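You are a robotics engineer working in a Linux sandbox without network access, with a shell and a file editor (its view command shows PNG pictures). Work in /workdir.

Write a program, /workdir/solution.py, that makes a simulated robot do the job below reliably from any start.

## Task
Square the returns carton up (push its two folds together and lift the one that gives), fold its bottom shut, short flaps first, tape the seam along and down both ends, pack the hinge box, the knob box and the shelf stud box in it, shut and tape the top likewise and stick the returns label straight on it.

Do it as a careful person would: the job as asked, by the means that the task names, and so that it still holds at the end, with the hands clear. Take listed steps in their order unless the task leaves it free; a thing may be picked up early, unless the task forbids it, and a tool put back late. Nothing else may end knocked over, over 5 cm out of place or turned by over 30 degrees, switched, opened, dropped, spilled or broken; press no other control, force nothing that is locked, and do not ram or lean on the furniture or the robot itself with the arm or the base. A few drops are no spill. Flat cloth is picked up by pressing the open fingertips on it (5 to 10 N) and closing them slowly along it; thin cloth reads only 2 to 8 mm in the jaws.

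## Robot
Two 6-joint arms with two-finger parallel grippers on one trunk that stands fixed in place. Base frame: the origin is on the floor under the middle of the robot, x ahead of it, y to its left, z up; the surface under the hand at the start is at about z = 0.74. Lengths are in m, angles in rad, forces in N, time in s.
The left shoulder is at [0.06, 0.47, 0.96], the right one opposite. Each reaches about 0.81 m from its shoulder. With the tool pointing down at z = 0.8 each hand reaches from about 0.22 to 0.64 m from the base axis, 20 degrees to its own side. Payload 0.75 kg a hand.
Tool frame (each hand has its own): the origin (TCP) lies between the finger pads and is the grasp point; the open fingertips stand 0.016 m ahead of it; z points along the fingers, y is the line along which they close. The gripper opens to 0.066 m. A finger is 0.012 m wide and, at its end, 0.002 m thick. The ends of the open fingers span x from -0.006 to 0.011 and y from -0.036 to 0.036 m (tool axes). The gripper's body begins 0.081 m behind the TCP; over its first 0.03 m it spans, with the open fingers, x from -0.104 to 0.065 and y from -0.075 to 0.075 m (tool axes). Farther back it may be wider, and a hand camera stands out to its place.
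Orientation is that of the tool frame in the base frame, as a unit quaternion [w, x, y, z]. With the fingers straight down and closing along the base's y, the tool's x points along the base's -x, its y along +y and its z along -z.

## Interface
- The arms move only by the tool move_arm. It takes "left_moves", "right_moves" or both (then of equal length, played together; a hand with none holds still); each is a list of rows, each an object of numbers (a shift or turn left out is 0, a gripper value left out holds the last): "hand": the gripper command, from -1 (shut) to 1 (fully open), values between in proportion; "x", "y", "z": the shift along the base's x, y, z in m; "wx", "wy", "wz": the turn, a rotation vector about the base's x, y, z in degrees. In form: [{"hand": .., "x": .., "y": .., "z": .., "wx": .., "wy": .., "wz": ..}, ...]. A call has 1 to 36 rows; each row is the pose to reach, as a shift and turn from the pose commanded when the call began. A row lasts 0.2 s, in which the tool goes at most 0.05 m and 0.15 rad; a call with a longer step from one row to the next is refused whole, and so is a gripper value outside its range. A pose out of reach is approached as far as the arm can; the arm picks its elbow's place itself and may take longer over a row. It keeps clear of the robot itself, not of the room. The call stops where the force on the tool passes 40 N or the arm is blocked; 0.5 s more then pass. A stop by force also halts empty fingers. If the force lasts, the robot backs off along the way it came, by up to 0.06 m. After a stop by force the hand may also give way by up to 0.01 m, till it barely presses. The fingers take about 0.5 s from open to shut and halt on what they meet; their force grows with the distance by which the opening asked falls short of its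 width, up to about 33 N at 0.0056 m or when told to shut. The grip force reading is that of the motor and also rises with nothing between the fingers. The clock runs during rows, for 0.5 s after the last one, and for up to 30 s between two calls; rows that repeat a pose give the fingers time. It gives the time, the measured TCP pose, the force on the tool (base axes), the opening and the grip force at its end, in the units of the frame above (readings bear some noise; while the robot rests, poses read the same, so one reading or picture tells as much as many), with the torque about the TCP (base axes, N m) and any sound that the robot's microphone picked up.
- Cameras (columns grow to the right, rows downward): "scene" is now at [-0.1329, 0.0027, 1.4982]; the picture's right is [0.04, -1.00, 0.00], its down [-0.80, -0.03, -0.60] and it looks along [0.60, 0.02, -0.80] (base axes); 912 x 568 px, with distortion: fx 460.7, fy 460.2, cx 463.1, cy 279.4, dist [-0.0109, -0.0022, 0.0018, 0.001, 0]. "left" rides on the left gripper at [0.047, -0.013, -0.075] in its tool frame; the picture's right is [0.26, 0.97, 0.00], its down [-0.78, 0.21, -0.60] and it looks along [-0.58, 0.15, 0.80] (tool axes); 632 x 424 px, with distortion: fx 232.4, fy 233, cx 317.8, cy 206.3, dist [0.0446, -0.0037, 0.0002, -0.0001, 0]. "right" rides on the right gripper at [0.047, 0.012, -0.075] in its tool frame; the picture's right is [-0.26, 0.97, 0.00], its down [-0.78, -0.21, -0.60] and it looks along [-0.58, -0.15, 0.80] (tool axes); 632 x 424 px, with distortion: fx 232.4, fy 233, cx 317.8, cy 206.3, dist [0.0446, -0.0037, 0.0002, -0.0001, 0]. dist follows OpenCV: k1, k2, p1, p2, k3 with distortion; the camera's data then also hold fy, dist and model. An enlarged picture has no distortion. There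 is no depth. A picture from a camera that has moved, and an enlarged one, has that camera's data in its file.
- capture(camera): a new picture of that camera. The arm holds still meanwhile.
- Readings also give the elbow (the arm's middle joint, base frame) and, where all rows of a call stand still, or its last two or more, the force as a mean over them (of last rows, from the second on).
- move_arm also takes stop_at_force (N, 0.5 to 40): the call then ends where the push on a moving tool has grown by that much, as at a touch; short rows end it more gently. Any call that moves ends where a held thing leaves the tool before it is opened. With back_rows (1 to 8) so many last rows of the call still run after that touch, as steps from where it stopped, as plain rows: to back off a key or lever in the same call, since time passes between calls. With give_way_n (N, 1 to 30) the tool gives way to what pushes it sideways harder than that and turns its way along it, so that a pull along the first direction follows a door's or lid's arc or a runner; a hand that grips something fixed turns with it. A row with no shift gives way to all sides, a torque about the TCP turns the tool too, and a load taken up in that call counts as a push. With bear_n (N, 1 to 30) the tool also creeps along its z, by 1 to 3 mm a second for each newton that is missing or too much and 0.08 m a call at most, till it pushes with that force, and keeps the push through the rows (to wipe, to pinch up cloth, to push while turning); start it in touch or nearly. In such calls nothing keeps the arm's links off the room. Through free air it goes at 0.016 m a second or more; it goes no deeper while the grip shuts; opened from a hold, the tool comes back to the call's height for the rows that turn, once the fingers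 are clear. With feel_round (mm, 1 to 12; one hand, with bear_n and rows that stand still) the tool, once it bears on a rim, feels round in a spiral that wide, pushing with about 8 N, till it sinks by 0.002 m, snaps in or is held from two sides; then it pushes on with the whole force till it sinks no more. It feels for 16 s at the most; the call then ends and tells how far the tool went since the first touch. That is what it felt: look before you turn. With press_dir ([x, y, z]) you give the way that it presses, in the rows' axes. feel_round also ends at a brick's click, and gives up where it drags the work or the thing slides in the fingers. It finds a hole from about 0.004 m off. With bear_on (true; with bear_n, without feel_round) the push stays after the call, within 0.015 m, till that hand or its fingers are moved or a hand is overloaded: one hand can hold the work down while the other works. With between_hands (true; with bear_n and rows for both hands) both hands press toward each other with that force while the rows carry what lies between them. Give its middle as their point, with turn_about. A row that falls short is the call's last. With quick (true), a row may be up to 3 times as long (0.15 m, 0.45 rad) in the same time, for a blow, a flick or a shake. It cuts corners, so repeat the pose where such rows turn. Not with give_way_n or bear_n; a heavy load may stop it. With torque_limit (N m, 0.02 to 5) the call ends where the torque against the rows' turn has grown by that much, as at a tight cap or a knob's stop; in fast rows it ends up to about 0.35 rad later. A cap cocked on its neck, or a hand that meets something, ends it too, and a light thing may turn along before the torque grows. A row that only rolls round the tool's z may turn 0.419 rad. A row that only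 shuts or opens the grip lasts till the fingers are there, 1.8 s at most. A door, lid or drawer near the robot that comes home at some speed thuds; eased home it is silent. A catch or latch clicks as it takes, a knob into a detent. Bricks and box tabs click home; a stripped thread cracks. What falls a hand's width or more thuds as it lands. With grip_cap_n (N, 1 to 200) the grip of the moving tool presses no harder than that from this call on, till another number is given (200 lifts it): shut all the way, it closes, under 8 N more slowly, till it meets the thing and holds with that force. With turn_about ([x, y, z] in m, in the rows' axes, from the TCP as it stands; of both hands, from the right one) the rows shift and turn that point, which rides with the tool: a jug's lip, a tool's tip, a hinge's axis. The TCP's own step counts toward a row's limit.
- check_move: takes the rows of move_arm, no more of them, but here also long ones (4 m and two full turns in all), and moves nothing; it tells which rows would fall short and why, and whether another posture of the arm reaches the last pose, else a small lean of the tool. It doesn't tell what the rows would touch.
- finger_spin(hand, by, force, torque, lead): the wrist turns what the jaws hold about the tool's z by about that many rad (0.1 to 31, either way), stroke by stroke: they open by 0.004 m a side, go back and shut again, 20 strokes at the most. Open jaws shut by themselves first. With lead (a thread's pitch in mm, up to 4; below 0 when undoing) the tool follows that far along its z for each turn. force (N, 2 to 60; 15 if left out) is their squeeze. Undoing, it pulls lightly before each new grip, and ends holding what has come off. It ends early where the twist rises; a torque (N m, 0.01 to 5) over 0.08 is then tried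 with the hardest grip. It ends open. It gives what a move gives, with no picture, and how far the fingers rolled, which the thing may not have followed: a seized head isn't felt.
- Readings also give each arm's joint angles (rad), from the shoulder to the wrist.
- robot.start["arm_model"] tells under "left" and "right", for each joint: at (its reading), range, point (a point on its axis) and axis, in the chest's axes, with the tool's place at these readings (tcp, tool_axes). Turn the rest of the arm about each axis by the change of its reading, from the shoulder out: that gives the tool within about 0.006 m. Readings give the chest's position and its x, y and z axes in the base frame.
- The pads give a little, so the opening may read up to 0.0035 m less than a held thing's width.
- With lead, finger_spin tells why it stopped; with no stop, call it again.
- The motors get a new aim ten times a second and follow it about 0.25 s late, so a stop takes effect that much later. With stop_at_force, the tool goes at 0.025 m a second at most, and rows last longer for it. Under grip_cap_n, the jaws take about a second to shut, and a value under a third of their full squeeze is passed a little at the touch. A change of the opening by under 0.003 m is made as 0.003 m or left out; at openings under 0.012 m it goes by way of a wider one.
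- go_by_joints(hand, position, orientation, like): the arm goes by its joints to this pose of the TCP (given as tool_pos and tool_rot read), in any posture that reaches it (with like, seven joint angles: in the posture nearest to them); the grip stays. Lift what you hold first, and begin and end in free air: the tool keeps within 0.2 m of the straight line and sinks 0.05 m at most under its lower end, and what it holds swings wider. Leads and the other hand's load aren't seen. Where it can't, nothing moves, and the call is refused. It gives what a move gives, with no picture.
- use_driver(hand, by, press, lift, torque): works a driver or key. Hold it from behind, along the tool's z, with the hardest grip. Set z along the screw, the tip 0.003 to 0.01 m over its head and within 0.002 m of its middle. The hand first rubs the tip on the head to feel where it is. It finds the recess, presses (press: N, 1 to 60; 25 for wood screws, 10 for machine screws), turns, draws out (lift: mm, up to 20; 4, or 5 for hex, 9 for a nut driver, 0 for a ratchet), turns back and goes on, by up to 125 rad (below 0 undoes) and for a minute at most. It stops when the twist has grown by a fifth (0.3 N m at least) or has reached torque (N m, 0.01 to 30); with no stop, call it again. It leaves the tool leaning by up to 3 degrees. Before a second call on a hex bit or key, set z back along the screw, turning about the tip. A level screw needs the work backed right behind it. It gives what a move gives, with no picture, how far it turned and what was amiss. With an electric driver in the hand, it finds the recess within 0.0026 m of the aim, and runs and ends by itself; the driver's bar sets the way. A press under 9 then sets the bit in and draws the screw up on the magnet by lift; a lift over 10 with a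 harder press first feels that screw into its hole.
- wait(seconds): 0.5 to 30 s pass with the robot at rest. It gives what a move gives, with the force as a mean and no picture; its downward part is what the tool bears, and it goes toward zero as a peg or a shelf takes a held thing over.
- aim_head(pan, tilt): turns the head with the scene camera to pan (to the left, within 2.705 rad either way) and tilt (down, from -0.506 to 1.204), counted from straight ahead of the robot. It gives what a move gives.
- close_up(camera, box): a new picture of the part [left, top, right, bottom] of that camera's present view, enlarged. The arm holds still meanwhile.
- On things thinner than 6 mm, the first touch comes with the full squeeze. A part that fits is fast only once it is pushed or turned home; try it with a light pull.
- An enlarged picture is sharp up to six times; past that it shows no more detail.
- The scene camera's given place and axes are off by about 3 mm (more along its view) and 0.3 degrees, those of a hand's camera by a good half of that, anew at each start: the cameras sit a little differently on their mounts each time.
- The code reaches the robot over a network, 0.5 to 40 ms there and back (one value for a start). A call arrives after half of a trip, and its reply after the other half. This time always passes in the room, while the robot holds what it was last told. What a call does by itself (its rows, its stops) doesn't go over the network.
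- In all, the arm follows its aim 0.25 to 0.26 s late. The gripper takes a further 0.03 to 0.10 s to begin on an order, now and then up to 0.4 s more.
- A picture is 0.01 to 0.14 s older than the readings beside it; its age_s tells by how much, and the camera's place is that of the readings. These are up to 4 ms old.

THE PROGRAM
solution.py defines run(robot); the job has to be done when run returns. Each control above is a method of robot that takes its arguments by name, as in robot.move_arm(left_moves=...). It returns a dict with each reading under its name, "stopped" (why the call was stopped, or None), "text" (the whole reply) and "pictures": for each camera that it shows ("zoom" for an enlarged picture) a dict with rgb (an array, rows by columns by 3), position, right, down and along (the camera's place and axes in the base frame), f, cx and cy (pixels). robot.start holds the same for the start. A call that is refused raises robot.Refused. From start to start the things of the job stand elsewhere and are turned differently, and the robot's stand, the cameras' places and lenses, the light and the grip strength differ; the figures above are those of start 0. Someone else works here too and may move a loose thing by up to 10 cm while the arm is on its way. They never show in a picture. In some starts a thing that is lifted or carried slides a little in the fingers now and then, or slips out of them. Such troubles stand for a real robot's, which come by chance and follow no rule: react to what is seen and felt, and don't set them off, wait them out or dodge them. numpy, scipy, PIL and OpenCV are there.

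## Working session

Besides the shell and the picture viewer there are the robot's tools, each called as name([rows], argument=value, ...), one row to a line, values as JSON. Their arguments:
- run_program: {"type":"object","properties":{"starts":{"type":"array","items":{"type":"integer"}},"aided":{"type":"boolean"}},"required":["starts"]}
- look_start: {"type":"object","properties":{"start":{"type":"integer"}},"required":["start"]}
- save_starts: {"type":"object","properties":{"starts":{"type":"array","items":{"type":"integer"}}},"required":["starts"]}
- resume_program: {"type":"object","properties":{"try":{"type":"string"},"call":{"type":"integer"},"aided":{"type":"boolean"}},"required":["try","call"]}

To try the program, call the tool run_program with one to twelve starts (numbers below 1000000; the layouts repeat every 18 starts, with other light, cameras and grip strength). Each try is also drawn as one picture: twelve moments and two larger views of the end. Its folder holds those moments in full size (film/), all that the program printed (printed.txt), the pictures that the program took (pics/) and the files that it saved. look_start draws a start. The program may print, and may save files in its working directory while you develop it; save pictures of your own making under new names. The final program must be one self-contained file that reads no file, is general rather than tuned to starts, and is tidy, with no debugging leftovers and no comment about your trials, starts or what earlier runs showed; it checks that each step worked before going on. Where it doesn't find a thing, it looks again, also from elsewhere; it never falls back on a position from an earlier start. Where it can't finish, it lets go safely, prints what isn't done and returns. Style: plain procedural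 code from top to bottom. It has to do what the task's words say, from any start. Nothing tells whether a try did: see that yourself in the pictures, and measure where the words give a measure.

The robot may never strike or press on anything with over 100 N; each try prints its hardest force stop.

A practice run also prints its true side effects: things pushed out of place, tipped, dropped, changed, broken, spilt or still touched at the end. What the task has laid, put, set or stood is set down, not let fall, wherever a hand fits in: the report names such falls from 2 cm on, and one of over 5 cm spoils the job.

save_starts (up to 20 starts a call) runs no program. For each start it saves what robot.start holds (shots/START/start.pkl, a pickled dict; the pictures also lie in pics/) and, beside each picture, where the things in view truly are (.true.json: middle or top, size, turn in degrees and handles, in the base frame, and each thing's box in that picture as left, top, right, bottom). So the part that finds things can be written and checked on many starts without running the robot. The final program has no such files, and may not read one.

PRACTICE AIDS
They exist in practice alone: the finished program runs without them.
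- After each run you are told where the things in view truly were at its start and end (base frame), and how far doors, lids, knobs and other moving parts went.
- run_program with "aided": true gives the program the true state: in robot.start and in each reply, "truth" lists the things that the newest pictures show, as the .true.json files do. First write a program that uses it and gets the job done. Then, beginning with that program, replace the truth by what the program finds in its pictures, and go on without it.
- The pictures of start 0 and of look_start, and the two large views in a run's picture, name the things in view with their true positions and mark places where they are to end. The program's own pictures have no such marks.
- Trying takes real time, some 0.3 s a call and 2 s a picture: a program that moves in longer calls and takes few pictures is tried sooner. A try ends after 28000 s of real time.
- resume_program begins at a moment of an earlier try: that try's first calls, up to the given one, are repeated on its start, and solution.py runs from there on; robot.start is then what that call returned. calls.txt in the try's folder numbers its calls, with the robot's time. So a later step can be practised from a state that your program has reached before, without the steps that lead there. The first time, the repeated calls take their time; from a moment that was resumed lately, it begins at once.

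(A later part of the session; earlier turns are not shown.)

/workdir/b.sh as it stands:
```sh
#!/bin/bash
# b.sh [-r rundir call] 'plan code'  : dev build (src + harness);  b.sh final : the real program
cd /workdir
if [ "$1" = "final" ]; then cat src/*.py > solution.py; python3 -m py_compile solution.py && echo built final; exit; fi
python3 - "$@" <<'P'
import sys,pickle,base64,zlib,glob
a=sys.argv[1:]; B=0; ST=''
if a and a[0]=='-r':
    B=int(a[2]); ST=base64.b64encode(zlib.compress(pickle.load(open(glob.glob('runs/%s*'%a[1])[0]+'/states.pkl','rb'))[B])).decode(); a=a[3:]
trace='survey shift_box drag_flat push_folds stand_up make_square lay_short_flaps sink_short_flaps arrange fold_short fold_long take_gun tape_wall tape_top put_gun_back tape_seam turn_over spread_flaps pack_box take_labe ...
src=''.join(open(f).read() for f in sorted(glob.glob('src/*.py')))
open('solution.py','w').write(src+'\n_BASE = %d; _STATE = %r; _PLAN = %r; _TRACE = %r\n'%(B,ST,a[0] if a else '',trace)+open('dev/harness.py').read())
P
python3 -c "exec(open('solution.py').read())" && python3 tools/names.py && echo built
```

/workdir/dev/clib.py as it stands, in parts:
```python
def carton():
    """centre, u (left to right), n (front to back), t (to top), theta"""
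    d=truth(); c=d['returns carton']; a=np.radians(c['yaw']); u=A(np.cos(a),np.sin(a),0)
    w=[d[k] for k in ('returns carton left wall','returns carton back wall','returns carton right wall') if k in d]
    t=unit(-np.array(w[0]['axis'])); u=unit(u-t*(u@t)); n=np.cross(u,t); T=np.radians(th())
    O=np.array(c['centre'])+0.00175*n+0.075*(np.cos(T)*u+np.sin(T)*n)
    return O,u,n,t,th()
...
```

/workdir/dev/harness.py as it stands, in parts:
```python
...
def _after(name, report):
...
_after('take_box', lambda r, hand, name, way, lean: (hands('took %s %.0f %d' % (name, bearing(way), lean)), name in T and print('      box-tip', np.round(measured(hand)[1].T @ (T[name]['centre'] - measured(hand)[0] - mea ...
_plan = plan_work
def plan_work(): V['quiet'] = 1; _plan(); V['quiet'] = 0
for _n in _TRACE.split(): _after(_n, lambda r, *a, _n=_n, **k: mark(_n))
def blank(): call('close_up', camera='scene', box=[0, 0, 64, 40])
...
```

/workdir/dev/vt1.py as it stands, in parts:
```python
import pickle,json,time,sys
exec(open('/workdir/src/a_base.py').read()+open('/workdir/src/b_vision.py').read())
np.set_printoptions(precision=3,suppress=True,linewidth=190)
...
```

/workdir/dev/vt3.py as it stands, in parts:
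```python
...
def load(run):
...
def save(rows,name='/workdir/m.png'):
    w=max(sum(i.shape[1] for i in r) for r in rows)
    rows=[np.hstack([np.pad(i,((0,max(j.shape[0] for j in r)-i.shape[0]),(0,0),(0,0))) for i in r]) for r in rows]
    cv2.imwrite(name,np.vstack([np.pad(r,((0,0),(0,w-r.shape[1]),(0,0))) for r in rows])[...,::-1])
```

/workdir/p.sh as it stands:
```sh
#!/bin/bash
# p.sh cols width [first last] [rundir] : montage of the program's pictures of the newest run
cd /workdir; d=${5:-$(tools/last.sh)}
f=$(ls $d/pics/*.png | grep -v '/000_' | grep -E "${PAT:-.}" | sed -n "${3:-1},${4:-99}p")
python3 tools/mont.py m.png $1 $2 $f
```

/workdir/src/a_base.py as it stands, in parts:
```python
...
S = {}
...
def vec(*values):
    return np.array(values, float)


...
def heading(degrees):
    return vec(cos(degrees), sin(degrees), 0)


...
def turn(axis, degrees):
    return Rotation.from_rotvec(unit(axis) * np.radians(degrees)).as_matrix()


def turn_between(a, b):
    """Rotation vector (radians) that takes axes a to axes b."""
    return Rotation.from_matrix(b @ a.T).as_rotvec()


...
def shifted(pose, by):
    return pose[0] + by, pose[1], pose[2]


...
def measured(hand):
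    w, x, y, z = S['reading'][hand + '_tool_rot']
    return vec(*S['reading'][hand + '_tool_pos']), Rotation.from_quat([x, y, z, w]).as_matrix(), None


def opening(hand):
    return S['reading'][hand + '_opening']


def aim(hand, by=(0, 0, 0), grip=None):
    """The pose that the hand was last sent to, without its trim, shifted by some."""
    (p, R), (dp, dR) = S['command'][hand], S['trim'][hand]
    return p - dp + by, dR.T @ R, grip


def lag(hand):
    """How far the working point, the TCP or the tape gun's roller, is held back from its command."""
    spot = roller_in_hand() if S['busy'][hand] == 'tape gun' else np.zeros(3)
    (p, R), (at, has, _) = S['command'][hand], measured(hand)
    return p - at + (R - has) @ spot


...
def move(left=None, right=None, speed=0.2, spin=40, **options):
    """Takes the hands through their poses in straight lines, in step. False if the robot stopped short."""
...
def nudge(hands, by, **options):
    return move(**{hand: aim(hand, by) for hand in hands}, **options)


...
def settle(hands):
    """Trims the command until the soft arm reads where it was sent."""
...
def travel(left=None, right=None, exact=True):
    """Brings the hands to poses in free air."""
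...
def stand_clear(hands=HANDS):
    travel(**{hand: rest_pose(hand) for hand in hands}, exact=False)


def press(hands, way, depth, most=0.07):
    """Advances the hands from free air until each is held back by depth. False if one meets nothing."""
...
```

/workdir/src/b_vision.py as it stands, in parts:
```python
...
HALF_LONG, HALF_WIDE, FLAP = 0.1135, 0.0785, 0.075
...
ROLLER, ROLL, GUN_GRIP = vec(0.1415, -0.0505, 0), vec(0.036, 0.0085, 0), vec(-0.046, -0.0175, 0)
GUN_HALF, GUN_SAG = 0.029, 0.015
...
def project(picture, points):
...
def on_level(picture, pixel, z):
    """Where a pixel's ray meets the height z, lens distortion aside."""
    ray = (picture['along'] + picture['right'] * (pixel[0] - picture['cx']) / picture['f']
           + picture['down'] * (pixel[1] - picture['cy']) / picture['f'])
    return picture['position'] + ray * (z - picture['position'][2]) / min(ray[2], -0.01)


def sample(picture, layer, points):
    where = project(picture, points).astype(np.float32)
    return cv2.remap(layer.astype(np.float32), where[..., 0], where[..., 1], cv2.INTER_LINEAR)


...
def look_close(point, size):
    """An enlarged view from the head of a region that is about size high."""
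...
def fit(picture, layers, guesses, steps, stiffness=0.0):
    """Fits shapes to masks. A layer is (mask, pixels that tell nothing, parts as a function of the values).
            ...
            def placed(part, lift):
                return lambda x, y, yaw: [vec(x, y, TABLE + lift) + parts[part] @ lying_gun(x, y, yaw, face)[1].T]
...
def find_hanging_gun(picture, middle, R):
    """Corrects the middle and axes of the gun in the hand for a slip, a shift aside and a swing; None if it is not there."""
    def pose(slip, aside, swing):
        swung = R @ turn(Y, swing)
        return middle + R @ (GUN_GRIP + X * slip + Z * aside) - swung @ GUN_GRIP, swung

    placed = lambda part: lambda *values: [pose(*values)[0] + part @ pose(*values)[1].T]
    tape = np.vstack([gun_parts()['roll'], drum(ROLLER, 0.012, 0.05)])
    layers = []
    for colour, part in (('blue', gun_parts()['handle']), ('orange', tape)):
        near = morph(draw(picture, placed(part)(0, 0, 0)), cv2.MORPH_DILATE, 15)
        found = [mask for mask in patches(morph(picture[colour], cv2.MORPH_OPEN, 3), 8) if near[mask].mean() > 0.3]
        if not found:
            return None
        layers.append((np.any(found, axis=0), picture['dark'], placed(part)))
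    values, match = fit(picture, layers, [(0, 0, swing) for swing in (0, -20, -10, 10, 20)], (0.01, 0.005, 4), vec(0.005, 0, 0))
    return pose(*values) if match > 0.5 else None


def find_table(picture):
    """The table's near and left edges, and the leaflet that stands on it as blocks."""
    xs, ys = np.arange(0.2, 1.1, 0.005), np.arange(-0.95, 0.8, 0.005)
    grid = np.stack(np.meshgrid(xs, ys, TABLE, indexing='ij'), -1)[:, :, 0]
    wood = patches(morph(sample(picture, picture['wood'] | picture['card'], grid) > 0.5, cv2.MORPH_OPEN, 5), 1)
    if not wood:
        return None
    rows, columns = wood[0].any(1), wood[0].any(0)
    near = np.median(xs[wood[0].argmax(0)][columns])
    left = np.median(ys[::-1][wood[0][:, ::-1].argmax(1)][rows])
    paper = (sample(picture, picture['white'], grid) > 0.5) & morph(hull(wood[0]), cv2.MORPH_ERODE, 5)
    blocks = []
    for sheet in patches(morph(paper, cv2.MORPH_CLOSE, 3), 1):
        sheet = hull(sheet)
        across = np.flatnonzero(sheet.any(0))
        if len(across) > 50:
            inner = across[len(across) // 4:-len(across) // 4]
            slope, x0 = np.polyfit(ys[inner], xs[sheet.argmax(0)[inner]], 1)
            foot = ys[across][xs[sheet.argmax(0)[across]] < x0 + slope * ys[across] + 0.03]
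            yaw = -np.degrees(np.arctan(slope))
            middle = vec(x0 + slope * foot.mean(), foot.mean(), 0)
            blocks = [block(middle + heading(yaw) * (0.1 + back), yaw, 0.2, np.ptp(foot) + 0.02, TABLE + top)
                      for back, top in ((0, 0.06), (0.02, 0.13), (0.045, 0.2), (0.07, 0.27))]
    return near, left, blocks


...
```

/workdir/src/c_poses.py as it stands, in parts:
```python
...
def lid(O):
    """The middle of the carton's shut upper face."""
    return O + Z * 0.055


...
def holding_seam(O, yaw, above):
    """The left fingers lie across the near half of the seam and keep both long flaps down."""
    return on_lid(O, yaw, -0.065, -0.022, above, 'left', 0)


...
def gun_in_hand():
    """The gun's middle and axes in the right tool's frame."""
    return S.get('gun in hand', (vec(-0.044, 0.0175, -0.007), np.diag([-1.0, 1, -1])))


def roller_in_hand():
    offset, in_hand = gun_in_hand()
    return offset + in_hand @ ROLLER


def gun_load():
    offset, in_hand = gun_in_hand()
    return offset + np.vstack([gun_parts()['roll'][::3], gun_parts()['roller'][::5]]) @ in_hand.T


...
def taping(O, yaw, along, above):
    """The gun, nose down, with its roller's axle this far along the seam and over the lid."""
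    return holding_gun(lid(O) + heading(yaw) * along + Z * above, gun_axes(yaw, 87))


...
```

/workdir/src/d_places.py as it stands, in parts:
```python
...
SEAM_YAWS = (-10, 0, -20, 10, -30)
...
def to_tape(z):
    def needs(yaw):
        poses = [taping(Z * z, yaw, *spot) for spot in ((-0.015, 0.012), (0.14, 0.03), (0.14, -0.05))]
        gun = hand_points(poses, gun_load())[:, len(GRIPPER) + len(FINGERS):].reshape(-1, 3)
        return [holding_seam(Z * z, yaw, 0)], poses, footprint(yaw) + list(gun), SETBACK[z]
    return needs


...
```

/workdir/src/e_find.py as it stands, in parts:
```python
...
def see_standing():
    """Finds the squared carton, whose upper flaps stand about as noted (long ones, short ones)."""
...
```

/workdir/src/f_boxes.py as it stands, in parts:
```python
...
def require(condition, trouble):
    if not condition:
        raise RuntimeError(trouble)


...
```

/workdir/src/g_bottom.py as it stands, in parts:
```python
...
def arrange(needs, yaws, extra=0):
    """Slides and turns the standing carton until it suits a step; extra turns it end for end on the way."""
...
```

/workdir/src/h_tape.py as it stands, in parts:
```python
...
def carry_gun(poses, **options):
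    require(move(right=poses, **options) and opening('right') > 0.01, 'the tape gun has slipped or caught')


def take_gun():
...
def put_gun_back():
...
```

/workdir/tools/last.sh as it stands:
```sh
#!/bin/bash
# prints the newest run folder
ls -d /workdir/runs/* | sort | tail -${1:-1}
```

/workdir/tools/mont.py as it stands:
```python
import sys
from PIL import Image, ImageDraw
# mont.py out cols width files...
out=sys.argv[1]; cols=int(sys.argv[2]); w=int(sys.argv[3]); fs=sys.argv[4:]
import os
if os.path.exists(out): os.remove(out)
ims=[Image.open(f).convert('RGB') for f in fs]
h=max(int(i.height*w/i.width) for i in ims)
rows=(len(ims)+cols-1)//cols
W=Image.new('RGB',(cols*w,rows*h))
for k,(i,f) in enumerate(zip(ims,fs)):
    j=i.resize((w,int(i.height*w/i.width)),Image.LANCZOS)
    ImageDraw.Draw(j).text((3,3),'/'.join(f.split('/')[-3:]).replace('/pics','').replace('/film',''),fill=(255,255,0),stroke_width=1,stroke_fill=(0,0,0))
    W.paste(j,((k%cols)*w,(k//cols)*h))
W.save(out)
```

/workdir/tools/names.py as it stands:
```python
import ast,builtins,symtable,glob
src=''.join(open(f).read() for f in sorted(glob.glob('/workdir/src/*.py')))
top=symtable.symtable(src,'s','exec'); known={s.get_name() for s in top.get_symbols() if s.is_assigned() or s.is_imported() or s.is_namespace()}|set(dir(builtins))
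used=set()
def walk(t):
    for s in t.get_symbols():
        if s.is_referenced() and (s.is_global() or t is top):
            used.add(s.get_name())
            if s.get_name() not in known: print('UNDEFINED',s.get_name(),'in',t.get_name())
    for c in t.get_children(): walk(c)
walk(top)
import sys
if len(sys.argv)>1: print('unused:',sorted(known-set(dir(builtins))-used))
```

View /workdir/m.png

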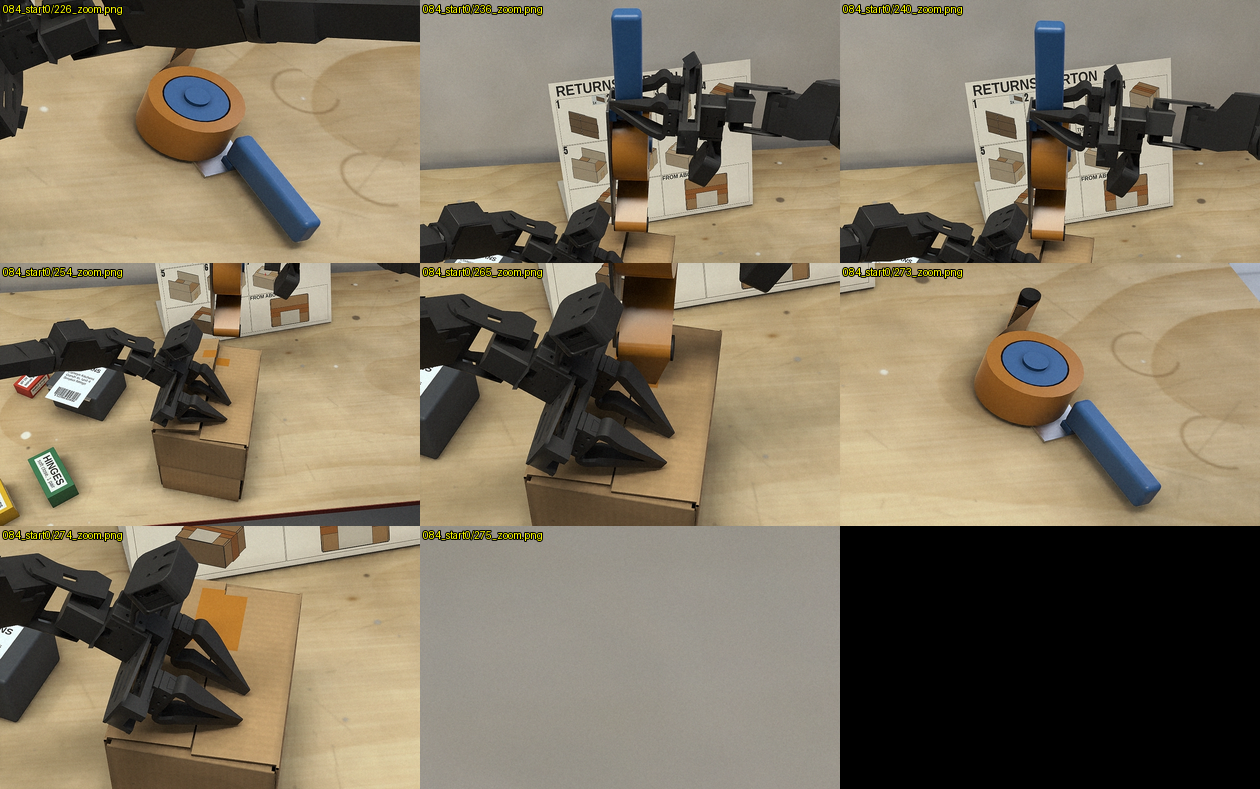

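```bash
cd /workdir
cat > src/i_tape.py <<'E'


def roller_point():
    p, R, _ = measured('right')
    return p + R @ roller_in_hand()


def sight_gun(touching=False):
    """Measures from the head how the gun hangs in the hand; with the roller on the lid its distance is known too."""
    p, R, _ = measured('right')
    offset, in_hand = gun_in_hand()
    picture = look_close(p + R @ offset, 0.36)
    found = find_hanging_gun(picture, p + R @ offset, R @ in_hand)
    require(found, 'the tape gun is not in the hand')
    middle, hangs = found
    if touching:
        roller = middle + hangs @ ROLLER
        middle = middle + on_level(picture, project(picture, roller), lid(S['carton'][0])[2] + 0.012) - roller
    S['gun in hand'] = R.T @ (middle - p), R.T @ hangs
    S['load']['right'] = gun_load()


def hover(along, above):
    carry_gun(taping(*S['carton'], along, above), speed=0.1)
    settle(['right'])


def feel_lid():
    """Brings the roller over the seam and lets it touch the lid, to learn where it really is."""
    travel(right=taping(*S['carton'], 0.07, 0.055))
    sight_gun()
    hover(0.07, 0.035)
    require(press(['right'], -Z, 0.01, 0.06), 'the roller has not met the lid')
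    sight_gun(touching=True)
    hover(0.07, 0.04)


def roll_tape(way, depth, spots):
    """Presses the roller on along way and rolls it through spots (along the seam, over the lid), steering it as it goes."""
    O, yaw = S['carton']
    u, n = heading(yaw), heading(yaw + 90)
    path = np.cross(way, n)
    nudge(['right'], way * 0.008, speed=0.05)
    free = lag('right') @ way
    for along, above in spots:
        for _ in range(20):
            miss = lid(O) + u * along + Z * above - roller_point()
            lacking = depth + free - lag('right') @ way
            if abs(miss @ path) < 0.004 and abs(miss @ n) < 0.007 and lacking < 0.003:
                break
            if miss @ way < -0.045 or max(abs(lag('right') @ n), abs(lag('right') @ path - path[2] * GUN_SAG)) > 0.055:
                return
            carry_gun(aim('right', way * np.clip(lacking, -0.004, 0.008) + n * 0.6 * (miss @ n)
                          + path * np.clip(miss @ path, -0.012, 0.012)), speed=0.05)


def tape_wall():
    O, yaw = S['carton']
    hover(0.148, 0.04)
    hover(0.148, -0.014)
    roll_tape(-heading(yaw), 0.019, [(0.1255, -0.014), (0.1255, -0.048)])
    carry_gun([taping(O, yaw, 0.152, -0.045), taping(O, yaw, 0.152, 0.06)], speed=0.1)


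def tape_top(first, last):
    hover(first, 0.033)
    roll_tape(-Z, 0.021, [(first, 0.012), (last, 0.012)])
    carry_gun(aim('right', Z * 0.075 + heading(S['carton'][1]) * 0.03), speed=0.1)


def tape_gaps():
    """Looks at the seam: the places along its top that lack tape, and whether the near wall has its tape."""
    O, yaw = see_standing()
    return find_tape(look_close(lid(O), 0.26), O, yaw)


def tape_half(wall):
    """Tapes the far half of the seam and, if asked, the far wall, while the left hand holds the carton."""
    take_gun()
    feel_lid()
    if wall:
        tape_wall()
    for tries in range(4):
        O, yaw = S['carton']
        carry_gun(shifted(taping(O, yaw, 0.1, 0.07), -heading(yaw + 90) * 0.08))
        gaps = [along for along in tape_gaps()[0] if along > 0]
        if not gaps:
            break
        if tries:
            feel_lid()
        tape_top(max(gaps) + 0.002 + 0.003 * tries, min(gaps) - 0.018)
    put_gun_back()
    require(len(gaps) < 3, 'the tape does not take')


def tape_seam():
    """Tapes the far half, turns the carton end for end and goes on so, until both ends have been seen taped."""
    far_wall, gaps = False, [0.1]
    for _ in range(7):
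        if not far_wall or any(along > 0 for along in gaps):
            if not S['busy']['left']:
                travel(left=holding_seam(*S['carton'], 0.025))
                require(press(['left'], -Z, 0.016), 'the left hand has missed the carton')
                S['busy']['left'] = 'seam'
            tape_half(not far_wall)
            move(left=aim('left', Z * 0.07))
            S['busy']['left'] = None
        stand_clear()
        gaps, near_wall = tape_gaps()
        if far_wall and near_wall and not gaps:
            return
        arrange(to_tape(S['carton'][0][2]), SEAM_YAWS, -180)
        far_wall, gaps = near_wall, [-along for along in gaps]
    raise RuntimeError('the tape has gaps')
E
python3 - <<'P'
p='src/b_vision.py'; s=open(p).read()
s=s.replace('''    def pose(slip, aside, swing):
        swung = R @ turn(Y, swing)''','''    def pose(slip, aside, swing, tilt):
        swung = R @ turn(Y, swing) @ turn(Z, tilt)''')
s=s.replace("placed(part)(0, 0, 0)","placed(part)(0, 0, 0, 0)")
s=s.replace("values, match = fit(picture, layers, [(0, 0, swing) for swing in (0, -20, -10, 10, 20)], (0.01, 0.005, 4), vec(0.005, 0, 0))",
"values, match = fit(picture, layers, [(0, 0, swing, 0) for swing in (0, -20, -10, 10, 20)], (0.01, 0.005, 4, 3),\n                        vec(0.005, 0, 0, 0.004))")
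s=s.replace("for a slip, a shift aside and a swing; None if it is not there.","for a slip, a shift and two turns; None if it is not there.")
s=s.replace('''def find_table(picture):''','''def find_tape(picture, O, yaw):
    """The places along the seam that are seen to be bare, and whether tape runs down the near wall."""
    u, n = heading(yaw), heading(yaw + 90)

    def bare(point, run):
        points = np.array([[point + run * a + n * b for a in (-0.004, 0, 0.004)] for b in np.linspace(-0.018, 0.018, 10)])
        tape, card = (sample(picture, mask, points).sum() for mask in (picture['orange'], picture['card'] & ~picture['orange']))
        return card > max(tape, 4)

    gaps = [along for along in np.linspace(-0.099, 0.099, 10) if bare(lid(O) + u * along, u)]
    return gaps, not any(bare(lid(O) - u * HALF_LONG - Z * down, Z) for down in (0.016, 0.037))


def find_table(picture):''')
open(p,'w').write(s)
p='dev/harness.py'; s=open(p).read()
s=s.replace("_plan = plan_work","""_after('find_tape', lambda r, *a: print('   tape #%d' % V['n'], ''.join('.' if any(abs(g - a) < 0.001 for g in r[0]) else '#' for a in np.linspace(-0.099, 0.099, 10)), 'near wall', r[1]))
def _gun_report(r, *a, **k):
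    o, ih = gun_in_hand(); d = np.degrees(turn_between(np.diag([-1.0, 1, -1]), ih)); print('   sight #%d roller' % V['n'], np.round((roller_in_hand() - vec(-0.1855, -0.033, -0.007)) * 1000), 'turn', np.round(d))
_after('sight_gun', _gun_report)
def roller(tag=''):
    O, yaw = S['carton']; B = turn(Z, yaw); print('   %s #%d roller %s lag %s F%s o%.0f' % (tag, V['n'], np.round((roller_point() - lid(O)) @ B * 1000), np.round(lag('right') @ B * 1000), np.round(S['reading']['right_contact_force'] @ B), opening('right') * 1000))
_after('carry_gun', lambda r, *a, **k: V.get('roll') and roller())
_after('roll_tape', lambda r, *a, **k: roller('rolled'))
_plan = plan_work""")
s=s.replace("_TRACE.split(): _after","_TRACE.split(): _after")
open(p,'w').write(s)
P
sed -i "s/take_gun tape_wall tape_top put_gun_back/take_gun put_gun_back/" b.sh
./b.sh -r 084 187 'V["keep"]=1; V["roll"]=1; V["quiet"]=1; tape_seam()'
```

```text
built
```

resume_program(try="084_start0", call=187, aided=true)

```text
start 0: the program ran to its end; ended at 578 s after 220 calls; force stops 1, the hardest at 46 N; side effects: rt gun is still touched; picture: runs/085_start0/film.png
truly, at the start (base frame, m): returns carton middle [0.375, -0.132, 0.742], turned -90.0 degrees; hinge box middle [0.338, 0.208, 0.759], turned -56.0 degrees; returns carton inside top [0.331, -0.133, 0.818], turned -90.0 degrees; knob box middle [0.325, 0.058, 0.759], turned 24.0 degrees; shelf stud box middle [0.531, 0.038, 0.754], turned 117.0 degrees; returns label middle [0.523, 0.204, 0.815], turned -117.0 degrees; returns carton left wall middle [0.375, -0.097, 0.748], turned to 2.0 degrees (shut 90.0, open 0.0); returns carton left bottom flap middle [0.29, -0.098, 0.748], turned to 0.0 degrees (shut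 90.0, open 0.0); returns carton front bottom flap middle [0.287, -0.133, 0.742], turned to 0.0 degrees (shut 90.0, open 0.0); label feeder middle [0.546, 0.193, 0.777], turned -117.0 degrees; returns carton left top flap middle [0.46, -0.097, 0.748], turned to 0.0 degrees (shut 90.0, open 0.0); returns carton front top flap middle [0.464, -0.132, 0.742], turned to 0.0 degrees (shut 90.0, open 0.0); returns carton back wall middle [0.376, -0.282, 0.751], turned to 178.0 degrees (shut 90.0, open 0.0); returns carton back bottom flap middle [0.288, -0.283, 0.751], turned to 0.0 degrees (shut 90.0, open 0.0); returns carton back top flap middle [0.465, -0.282, 0.751], turned to 0.0 degrees (shut 90.0, open 0.0)
truly, at the end (base frame, m): returns carton middle [0.384, -0.124, 0.866], turned -7.0 degrees; hinge box middle [0.337, 0.245, 0.759], turned -151.0 degrees; knob box middle [0.294, 0.341, 0.759], turned -150.0 degrees; shelf stud box middle [0.593, 0.322, 0.754], turned 149.0 degrees; returns label middle [0.523, 0.204, 0.815], turned -117.0 degrees; returns carton left bottom flap middle [0.323, -0.04, 0.911], turned to 93.0 degrees (shut 90.0, open 0.0); returns carton front bottom flap middle [0.389, -0.086, 0.917], turned to 90.4 degrees (shut 90.0, open 0.0); blue tape gun middle [0.496, -0.517, 0.769], turned 27.0 degrees; returns carton back bottom flap middle [0.403, -0.01, 0.918], turned to 89.0 degrees (shut 90.0, open 0.0); returns carton left wall middle [0.285, -0.034, 0.866], turned to 88.1 degrees (shut 90.0, open 0.0); returns carton back wall middle [0.408, 0.028, 0.866], turned to 91.9 degrees (shut 90.0, open 0.0); returns carton left top flap middle [0.284, -0.033, 0.782], turned to -1.2 degrees (shut 90.0, open 0.0); returns carton front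 top flap middle [0.384, -0.123, 0.778], turned to 0.6 degrees (shut 90.0, open 0.0); returns carton back top flap middle [0.408, 0.028, 0.778], turned to 0.2 degrees (shut 90.0, open 0.0); label feeder middle [0.546, 0.193, 0.777], turned -117.0 degrees
truly, parts that move: returns carton left wall turns from 90 (shut) to 0 (open) degrees: 2 at the start, 2 to 88.1 on the way, 88.1 at the end; returns carton left bottom flap turns from 90 (shut) to 0 (open) degrees: 0 at the start, 0 to 93.3 on the way, 93 at the end; returns carton front bottom flap turns from 90 (shut) to 0 (open) degrees: 0 at the start, 0 to 90.5 on the way, 90.4 at the end; returns carton left top flap turns from 90 (shut) to 0 (open) degrees: 0 at the start, -1.3 to 0 on the way, -1.2 at the end; returns carton front top flap turns from 90 (shut) to 0 (open) degrees: 0 at the start, -1 to 3 on the way, 0.6 at the end; returns carton back wall turns from 90 (shut) to 0 (open) degrees: 178 at the start, 91.9 to 178 on the way, 91.9 at the end; returns carton back bottom flap turns from 90 (shut) to 0 (open) degrees: 0 at the start, 0 to 90.3 on the way, 89 at the end; returns carton back top flap turns from 90 (shut) to 0 (open) degrees: 0 at the start, 0 to 4.1 on the way, 0.2 at the end
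 5. 20.] F[ 1. -0. -3.] o22
    #352 roller [132.  -1. -21.] lag [ 2.  7. 39.] F[ 6.  3. -4.] o22
    #353 roller [124.  -0. -14.] lag [ 3.  6. 39.] F[ 7.  3. -6.] o22
    #354 roller [116.  -0. -13.] lag [ 3.  7. 38.] F[ 7.  3. -5.] o22
    #355 roller [108.   1. -14.] lag [ 3.  5. 38.] F[ 7.  2. -5.] o22
    #356 roller [101.  -1. -14.] lag [ 2.  6. 37.] F[ 6.  3. -5.] o22
    #357 roller [ 92.   0. -12.] lag [ 3.  6. 36.] F[ 5.  3. -6.] o22
    #358 roller [ 84.  -0. -13.] lag [ 3.  6. 34.] F[ 5.  2. -5.] o22
    #359 roller [ 76.   0. -14.] lag [ 3.  6. 34.] F[ 5.  4. -6.] o22
   rolled #359 roller [ 76.   0. -14.] lag [ 3.  6. 34.] F[ 5.  4. -6.] o22
    #360 roller [151.   4.  37.] lag [ 3.  1. 43.] F[ 1.  1. -7.] o22
    #361 roller [104. -78.  61.] lag [-1.  3. 28.] F[ 5.  2. -4.] o22
   carton #362 [ 0.39 -0.05] -6.0 [] m0.93 err [-0. -2.] -0.0  th88.1 bb=89 fb=90 lb=93 rb=91 
   tape #363 ....###### near wall False
    #366 roller [ 309. -488. -147.] lag [ 4. -0. 17.] F[ 4. -0. -2.] o22
   gun [ 0.492 -0.518] 25 err [ 0. -2.] -0.8 1
MARK 370 put_gun_back t=531 real=278 O[ 0.39  -0.048  0.866] y-6.0 t[-0. -0. -1.] th88.1 bb=89 fb=90 lb=93 
   carton #373 [ 0.391 -0.051] -5.7 [] m0.97   
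   tape #374 ....###### near wall False
   carton #375 [ 0.391 -0.051] -5.4 [] m0.97   
   carton #380 [ 0.393 -0.043] -45.9 [] m0.96 err [ 1. -2.] 0.1  th88.1 bb=89 fb=90 lb=93 
   carton #385 [ 0.397 -0.05 ] -186.9 [] m0.98 err [ 2. -2.] 0.1  th88.1 bb=89 fb=90 lb=93 rb=91 
MARK 385 arrange t=556 real=300 O[ 0.396 -0.048  0.866] y-7.0 t[-0. -0. -1.] th88.1 bb=89 fb=90 lb=93 rb=91 
   gun [ 0.493 -0.518] 25 err [ 1. -2.] -0.8 1
   STOP #405 stopped in row 1 (right hand): the force on the tool passed its limit at 46 N (the readings are from after the stop); the commanded pose is now the measured one
    ~~~~~~~~^^
  File "solution.py", line 1834, in g
    r = f(*a, **k)
  File "solution.py", line 1618, in take_gun
    require(0.011 < opening('right') < 0.024, 'the fingers have missed the handle of the tape gun')
    ~~~~~~~^^^^^^^^^^^^^^^^^^^^^^^^^^^^^^^^^^^^^^^^^^^^^^^^^^^^^^^^^^^^^^^^^^^^^^^^^^^^^^^^^^^^^^^^
  File "solution.py", line 1222, in require
    raise RuntimeError(trouble)
RuntimeError: the fingers have missed the handle of the tape gun

   at error #406 l[ 0.332 -0.059  0.935] lag[0 0 0] F[ 0 -2  1] o33 r[ 0.464 -0.538  0.801] lag[-1  1 -1] F[1 0 2] o0
MARK 406 error t=578 real=327 O[ 0.396 -0.048  0.866] y-7.0 t[-0. -0. -1.] th88.1 bb=89 fb=90 lb=93
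```

```bash
cd /workdir && sed -n '1,125p' runs/085_start0/printed.txt | cut -c1-90 | sed 's/ \+/ /g; s/\. / /g; s/\.\]/]/g' | awk 'NR<75 || !/^ #/'
```

```text
 gun [ 0.502 -0.544] 10 no truth 1
 #195 roller [ 329 -477 -114] lag [ 9 -2 26] F[ 4 -1 -6] o22
MARK 195 take_gun t=343 real=24 O[ 0.391 -0.058 0.866] y-15.0 t[-0 -0 -1] th87.4 bb=81
 sight #199 roller [ 1 -1 3] turn [-0 -5 0]
 #200 roller [70 -2 31] lag [ 2 5 30] F[ 4 3 -4] o22
 sight #205 roller [-16 14 -0] turn [-0 -6 0]
 #206 roller [72 -3 36] lag [ 0 8 35] F[ 0 -0 -6] o22
 #208 roller [145 3 53] lag [ 4 5 22] F[-3 -3 -5] o22
 #210 roller [148 2 -8] lag [ 4 4 16] F[ 0 1 -2] o22
 #213 roller [142 -3 -19] lag [-6 9 31] F[ 5 3 -4] o22
 #214 roller [140 -6 -18] lag [-11 13 35] F[ 8 4 -7] o22
 #215 roller [137 -7 -16] lag [-17 18 38] F[ 8 3 -7] o22
 #216 roller [135 -4 -14] lag [-19 19 38] F[ 9 3 -7] o22
 #217 roller [135 -2 -17] lag [-20 19 29] F[ 8 2 -4] o22
 #218 roller [135 1 -18] lag [-21 17 18] F[ 5 -1 -2] o22
 #219 roller [135 4 -18] lag [-21 14 6] F[ 5 -1 2] o22
 #220 roller [131 1 -36] lag [-17 14 12] F[ 5 0 -3] o22
 #221 roller [130 -2 -49] lag [-20 17 13] F[ 6 0 -2] o22
 rolled #221 roller [130 -2 -49] lag [-20 17 13] F[ 6 0 -2] o22
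 #222 roller [152 -0 35] lag [ 5 4 41] F[ 1 0 -7] o22
 #223 roller [104 -78 62] lag [ 1 2 24] F[ 3 3 -4] o22
 carton #224 [ 0.391 -0.06 ] -14.6 [] m0.91 err [ 1 -2] 0.4 th88.1 bb=80 fb=90 lb=93 
 tape #225 ..#.#.... near wall False
 #226 roller [99 -5 27] lag [ 6 9 23] F[-4 -3 -4] o22
 #230 roller [101 0 22] lag [-2 7 17] F[ 1 0 -2] o22
 #231 roller [101 1 16] lag [-2 7 15] F[ 1 -1 -3] o22
 #232 roller [100 0 7] lag [-1 7 16] F[ 1 0 -4] o22
 #233 roller [101 1 2] lag [-1 6 13] F[-0 -1 -2] o22
 #234 roller [100 2 -1] lag [-0 4 8] F[ 0 -0 0] o22
 #235 roller [100 2 -8] lag [1 3 7] F[0 0 1] o22
 #236 roller [100 4 -9] lag [ 2 -0 0] F[ 0 -0 5] o22
 #237 roller [100 4 -9] lag [ 3 -3 -5] F[1 1 7] o22
 #238 roller [97 0 -9] lag [-6 -2 -5] F[4 2 8] o22
 #239 roller [86 -1 -9] lag [-8 -1 -5] F[4 0 8] o22
 #240 roller [ 76 -0 -10] lag [-9 -1 -5] F[4 2 8] o22
 #241 roller [ 63 0 -10] lag [-8 -1 -5] F[4 2 8] o22
 #242 roller [ 50 -0 -10] lag [-7 -1 -5] F[4 2 8] o22
 #243 roller [ 38 -0 -10] lag [-7 -1 -5] F[4 1 7] o22
 #244 roller [ 26 -1 -10] lag [-8 -1 -5] F[3 2 7] o22
 #245 roller [ 18 -1 -11] lag [-11 0 -5] F[5 3 7] o22
 #246 roller [ 15 -3 -11] lag [-20 2 -5] F[6 1 6] o22
 #247 roller [ 8 -3 -11] lag [-26 5 -5] F[7 0 7] o22
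 #248 roller [ 3 -4 -12] lag [-32 7 -5] F[10 -0 7] o22
 #249 roller [ -4 -1 -12] lag [-35 7 -5] F[ 9 -1 7] o23
 rolled #249 roller [ -4 -1 -12] lag [-35 7 -5] F[ 9 -1 7] o23
 #250 roller [-5 -4 22] lag [-5 10 36] F[ 3 2 -8] o22
 #251 roller [ 99 -76 73] lag [ 3 5 19] F[-3 -1 -4] o22
 carton #252 [ 0.391 -0.061] -14.7 [] m0.93 err [ 0 -3] 0.3 th88.1 bb=89 fb=90 lb=93 
 tape #253 ..#.##### near wall False
 sight #257 roller [-15 16 -5] turn [ 0 -8 -1]
 #258 roller [71 -1 42] lag [ 3 4 16] F[-0 -0 -1] o22
 sight #266 roller [ 7 -16 -5] turn [-0 -8 5]
 #267 roller [66 -2 32] lag [ 7 5 24] F[-3 -2 -4] o22
 #270 roller [107 -2 38] lag [ 4 7 22] F[-4 -2 -5] o22
 #273 roller [106 0 24] lag [-1 6 15] F[-1 -0 -2] o22
 #274 roller [103 1 15] lag [-0 6 16] F[ 1 -0 -3] o22
 #275 roller [104 2 9] lag [ 0 4 14] F[ 1 1 -1] o22
 #276 roller [108 0 2] lag [-4 5 13] F[ 2 1 -1] o22
 #277 roller [110 -0 -1] lag [-10 5 8] F[4 0 1] o22
 #278 roller [108 -6 -15] lag [-15 11 14] F[ 4 0 -2] o22
 #279 roller [106 -5 -22] lag [-16 13 13] F[ 5 -1 -2] o22
 #280 roller [105 -2 -30] lag [-18 13 13] F[ 5 0 -1] o22
 #281 roller [105 -1 -38] lag [-19 14 13] F[ 4 -0 -1] o22
 rolled #281 roller [105 -1 -38] lag [-19 14 13] F[ 4 -0 -1] o22
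 #282 roller [109 8 11] lag [ 7 4 39] F[-1 1 -7] o22
 #283 roller [106 -74 66] lag [-2 1 26] F[ 5 2 -4] o22
 carton #284 [ 0.388 -0.052] -11.5 [] m0.92 err [ 2 -3] -0.5 th88.1 bb=89 fb=90 lb=93
 tape #285 ..#..##### near wall False
 #289 roller [ 359 -459 -149] lag [ 5 1 18] F[ 4 -0 -3] o22
 gun [ 0.5 -0.544] 14 no truth 1
MARK 293 put_gun_back t=434 real=172 O[ 0.386 -0.049 0.866] y-11.0 t[-0 -0 -1] th88.1 
 carton #296 [ 0.387 -0.052] -11.8 [] m0.97 
 tape #297 ....###### near wall False
 carton #298 [ 0.387 -0.052] -11.6 [] m0.97 
 carton #303 [ 0.385 -0.042] -44.2 [] m0.96 err [ 2 -2] -0.2 th88.1 bb=89 fb=90 lb=93
 carton #308 [ 0.39 -0.051] -185.6 [] m0.98 err [-1 -3] 0.4 th88.1 bb=89 fb=90 lb=93
MARK 308 arrange t=459 real=194 O[ 0.39 -0.048 0.866] y-6.0 t[-0 -0 -1] th88.1 bb=89 
 gun [ 0.499 -0.545] 14 err [ 1 -3] -1.1 1
MARK 331 take_gun t=488 real=223 O[ 0.39 -0.048 0.866] y-6.0 t[-0 -0 -1] th88.1 bb=89
 sight #335 roller [ 5 -39 -12] turn [ -1 -10 11]
 sight #344 roller [ 22 -65 -8] turn [ -1 -10 16]
 rolled #359 roller [ 76 0 -14] lag [ 3 6 34] F[ 5 4 -6] o22
 carton #362 [ 0.39 -0.05] -6.0 [] m0.93 err [-0 -2] -0.0 th88.1 bb=89 fb=90 lb=93 rb
 tape #363 ....###### near wall False
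 gun [ 0.492 -0.518] 25 err [ 0 -2] -0.8 1
MARK 370 put_gun_back t=531 real=278 O[ 0.39 -0.048 0.866] y-6.0 t[-0 -0 -1] th88.1 b
 carton #373 [ 0.391 -0.051] -5.7 [] m0.97 
 tape #374 ....###### near wall False
 carton #375 [ 0.391 -0.051] -5.4 [] m0.97 
 carton #380 [ 0.393 -0.043] -45.9 [] m0.96 err [ 1 -2] 0.1 th88.1 bb=89 fb=90 lb=93 
 carton #385 [ 0.397 -0.05 ] -186.9 [] m0.98 err [ 2 -2] 0.1 th88.1 bb=89 fb=90 lb=93
MARK 385 arrange t=556 real=300 O[ 0.396 -0.048 0.866] y-7.0 t[-0 -0 -1] th88.1 bb=89 
 gun [ 0.493 -0.518] 25 err [ 1 -2] -0.8 1
 STOP #405 stopped in row 1 (right hand): the force on the tool passed its limit at 46 N
 ~~~~~~~~^^
 File "solution.py", line 1834, in g
 r = f(*a, **k)
 File "solution.py", line 1618, in take_gun
 require(0.011 < opening('right') < 0.024, 'the fingers have missed the handle of the t
 ~~~~~~~^^^^^^^^^^^^^^^^^^^^^^^^^^^^^^^^^^^^^^^^^^^^^^^^^^^^^^^^^^^^^^^^^^^^^^^^^^^^^^^
 File "solution.py", line 1222, in require
 raise RuntimeError(trouble)
RuntimeError: the fingers have missed the handle of the tape gun

 at error #406 l[ 0.332 -0.059 0.935] lag[0 0 0] F[ 0 -2 1] o33 r[ 0.464 -0.538 0.801
MARK 406 error t=578 real=327 O[ 0.396 -0.048 0.866] y-7.0 t[-0 -0 -1] th88.1 bb=89 fb
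```

```bash
cd /workdir && cat > dev/t.py <<'P'
exec(open('/workdir/dev/vt3.py').read())
P={n:p for n,p,*_ in load('085')}
save([[P[n]['rgb'] for n in r] for r in ((297,303,308),(374,380,385))])
P
python3 dev/t.py; grep -nE "^30[0-9]|^29[89]" runs/085_start0/calls.txt | cut -c1-150 | head -5
```

```text
298:298 440.2 s close_up
299:299 445.3 s move_arm
300:300 446.0 s move_arm
301:301 447.0 s move_arm
302:302 449.7 s move_arm
```

View /workdir/m.png

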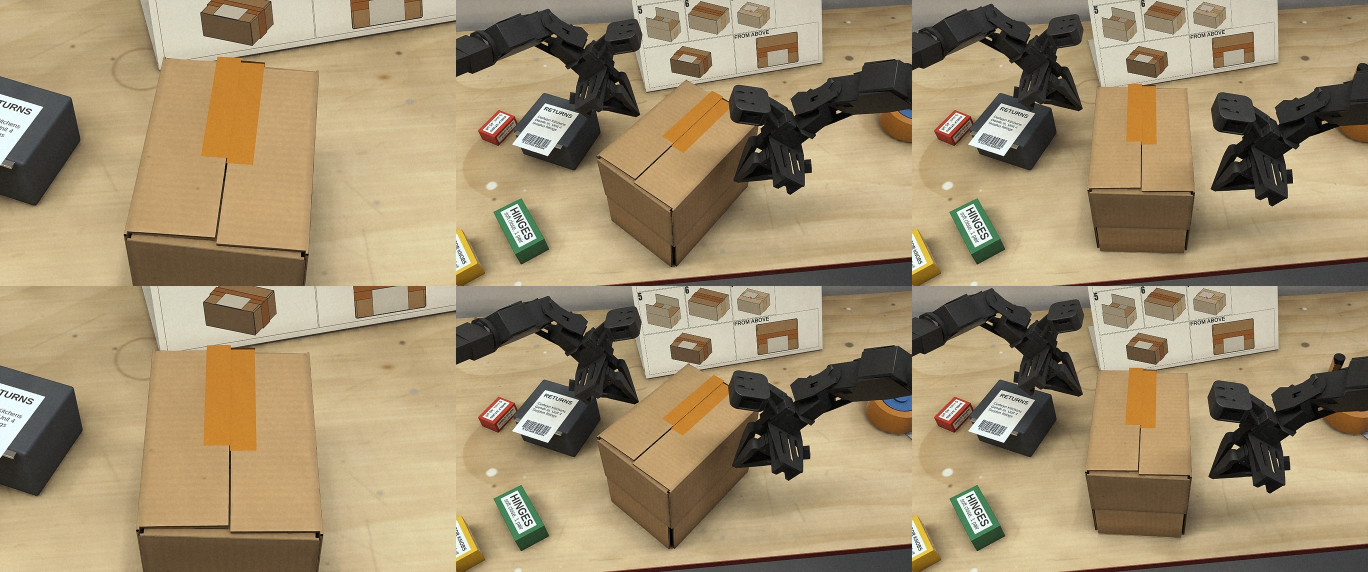

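```bash
cd /workdir && ./b.sh -r 085 308 'O,yaw=see_standing(); stroke(-170,O,O); O,yaw=see_standing(); normal=yaw+360 if yaw<-200 else yaw+180; print(yaw,normal); V["verbose"]=1
travel(*turning(O,yaw,normal,0.022))
for a in (0,-15,-30,-45,-60,-90):
    move_both([turning(O,yaw+a,normal+a,-0.009)],speed=0.08); peek()'
```

```text
built
```

resume_program(try="085_start0", call=308, aided=true)

```text
start 0: the program ran to its end; ended at 475 s after 21 calls; force stops 0; side effects: rt carton is still touched; rt carton back is still touched; picture: runs/086_start0/film.png
truly, at the start (base frame, m): returns carton middle [0.375, -0.132, 0.742], turned -90.0 degrees; hinge box middle [0.338, 0.208, 0.759], turned -56.0 degrees; returns carton inside top [0.331, -0.133, 0.818], turned -90.0 degrees; knob box middle [0.325, 0.058, 0.759], turned 24.0 degrees; shelf stud box middle [0.531, 0.038, 0.754], turned 117.0 degrees; returns label middle [0.523, 0.204, 0.815], turned -117.0 degrees; returns carton left wall middle [0.375, -0.097, 0.748], turned to 2.0 degrees (shut 90.0, open 0.0); returns carton left bottom flap middle [0.29, -0.098, 0.748], turned to 0.0 degrees (shut 90.0, open 0.0); returns carton front bottom flap middle [0.287, -0.133, 0.742], turned to 0.0 degrees (shut 90.0, open 0.0); label feeder middle [0.546, 0.193, 0.777], turned -117.0 degrees; returns carton left top flap middle [0.46, -0.097, 0.748], turned to 0.0 degrees (shut 90.0, open 0.0); returns carton front top flap middle [0.464, -0.132, 0.742], turned to 0.0 degrees (shut 90.0, open 0.0); returns carton back wall middle [0.376, -0.282, 0.751], turned to 178.0 degrees (shut 90.0, open 0.0); returns carton back bottom flap middle [0.288, -0.283, 0.751], turned to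 0.0 degrees (shut 90.0, open 0.0); returns carton back top flap middle [0.465, -0.282, 0.751], turned to 0.0 degrees (shut 90.0, open 0.0)
truly, at the end (base frame, m): returns carton middle [0.388, -0.114, 0.866], turned -2.0 degrees; hinge box middle [0.337, 0.245, 0.759], turned -151.0 degrees; returns carton inside top [0.39, -0.037, 0.911], turned -2.0 degrees; knob box middle [0.294, 0.341, 0.759], turned -150.0 degrees; shelf stud box middle [0.593, 0.322, 0.754], turned 149.0 degrees; returns label middle [0.523, 0.204, 0.815], turned -117.0 degrees; returns carton back wall middle [0.399, 0.04, 0.866], turned to 92.3 degrees (shut 90.0, open 0.0); returns carton back bottom flap middle [0.398, 0.002, 0.919], turned to 87.1 degrees (shut 90.0, open 0.0); returns carton left bottom flap middle [0.32, -0.036, 0.911], turned to 92.9 degrees (shut 90.0, open 0.0); returns carton front bottom flap middle [0.389, -0.075, 0.917], turned to 90.4 degrees (shut 90.0, open 0.0); returns carton left wall middle [0.282, -0.033, 0.866], turned to 87.7 degrees (shut 90.0, open 0.0); returns carton right wall middle [0.505, -0.04, 0.866], turned to 87.7 degrees (shut 90.0, open 0.0); returns carton back top flap middle [0.399, 0.039, 0.778], turned to 0.6 degrees (shut 90.0, open 0.0); returns carton front top flap middle [0.388, -0.113, 0.778], turned to 0.4 degrees (shut 90.0, open 0.0); returns carton left top flap middle [0.281, -0.033, 0.782], turned to -1.2 degrees (shut 90.0, open 0.0); label feeder middle [0.546, 0.193, 0.777], turned -117.0 degrees
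truly, parts that move: returns carton left wall turns from 90 (shut) to 0 (open) degrees: 2 at the start, 2 to 87.8 on the way, 87.7 at the end; returns carton left bottom flap turns from 90 (shut) to 0 (open) degrees: 0 at the start, 0 to 93.2 on the way, 92.9 at the end; returns carton front bottom flap turns from 90 (shut) to 0 (open) degrees: 0 at the start, 0 to 90.4 on the way, 90.4 at the end; returns carton left top flap turns from 90 (shut) to 0 (open) degrees: 0 at the start, -1.3 to 0 on the way, -1.2 at the end; returns carton front top flap turns from 90 (shut) to 0 (open) degrees: 0 at the start, 0 to 3 on the way, 0.4 at the end; returns carton back wall turns from 90 (shut) to 0 (open) degrees: 178 at the start, 92.2 to 178 on the way, 92.3 at the end; returns carton back bottom flap turns from 90 (shut) to 0 (open) degrees: 0 at the start, 0 to 87.6 on the way, 87.1 at the end; returns carton back top flap turns from 90 (shut) to 0 (open) degrees: 0 at the start, 0 to 1.7 on the way, 0.6 at the end
   carton #309 [ 0.384 -0.05 ] -5.8 [] m0.97 err [ 1. -2.] 0.2  th87.7 bb=87 fb=90 lb=93 rb=91 
   carton #313 [ 0.376 -0.036] -43.2 [] m0.96 err [ 2. -3.] -0.2  th87.7 bb=87 fb=90 lb=93 rb=91 
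-43.190070905891325 136.80992909410867
    #314 l[0.282 0.066 0.919] lag[ -6   1 -10] F[ 1 -1  2] o0 r[ 0.473 -0.138  0.903] lag[ 2 -1  6] F[0 0 2] o0
    #315 l[0.276 0.066 0.909] lag[ -6   2 -10] F[ 0 -1  2] o0 r[ 0.472 -0.138  0.903] lag[ 5 -1 12] F[-1  0  0] o0
    #316 l[0.276 0.066 0.908] lag[ -6   2 -10] F[1 0 1] o0 r[ 0.475 -0.138  0.903] lag[ 5 -1 17] F[3 1 0] o0
    #317 l[0.291 0.047 0.902] lag[ 1  0 -4] F[-2  3  0] o0 r[ 0.457 -0.121  0.903] lag[ 1  3 18] F[4 2 0] o0
    #319 l[0.314 0.064 0.902] lag[ 0  0 -4] F[-3  3  1] o0 r[ 0.435 -0.137  0.905] lag[ 0  2 15] F[ 4  2 -1] o0
    #321 l[0.338 0.074 0.903] lag[ 2  1 -5] F[-3  3  0] o0 r[ 0.411 -0.15   0.907] lag[ 0  3 13] F[ 3  2 -1] o0
    #323 l[0.364 0.078 0.902] lag[ 3  1 -3] F[-3  2  1] o0 r[ 0.384 -0.153  0.908] lag[ 0  2 13] F[ 2  2 -1] o0
    #325 l[0.39  0.075 0.901] lag[ 3  2 -3] F[-3  3  1] o0 r[ 0.356 -0.151  0.909] lag[ 0  2 11] F[ 4  2 -1] o0
    #327 l[0.439 0.049 0.901] lag[ 2  2 -2] F[-5  3  1] o0 r[ 0.309 -0.126  0.909] lag[ 0  3 11] F[ 2  2 -1] o0
```

```bash
cd /workdir && PAT='zoom' ./p.sh 3 400 4 9
```

```text
(no output)
```

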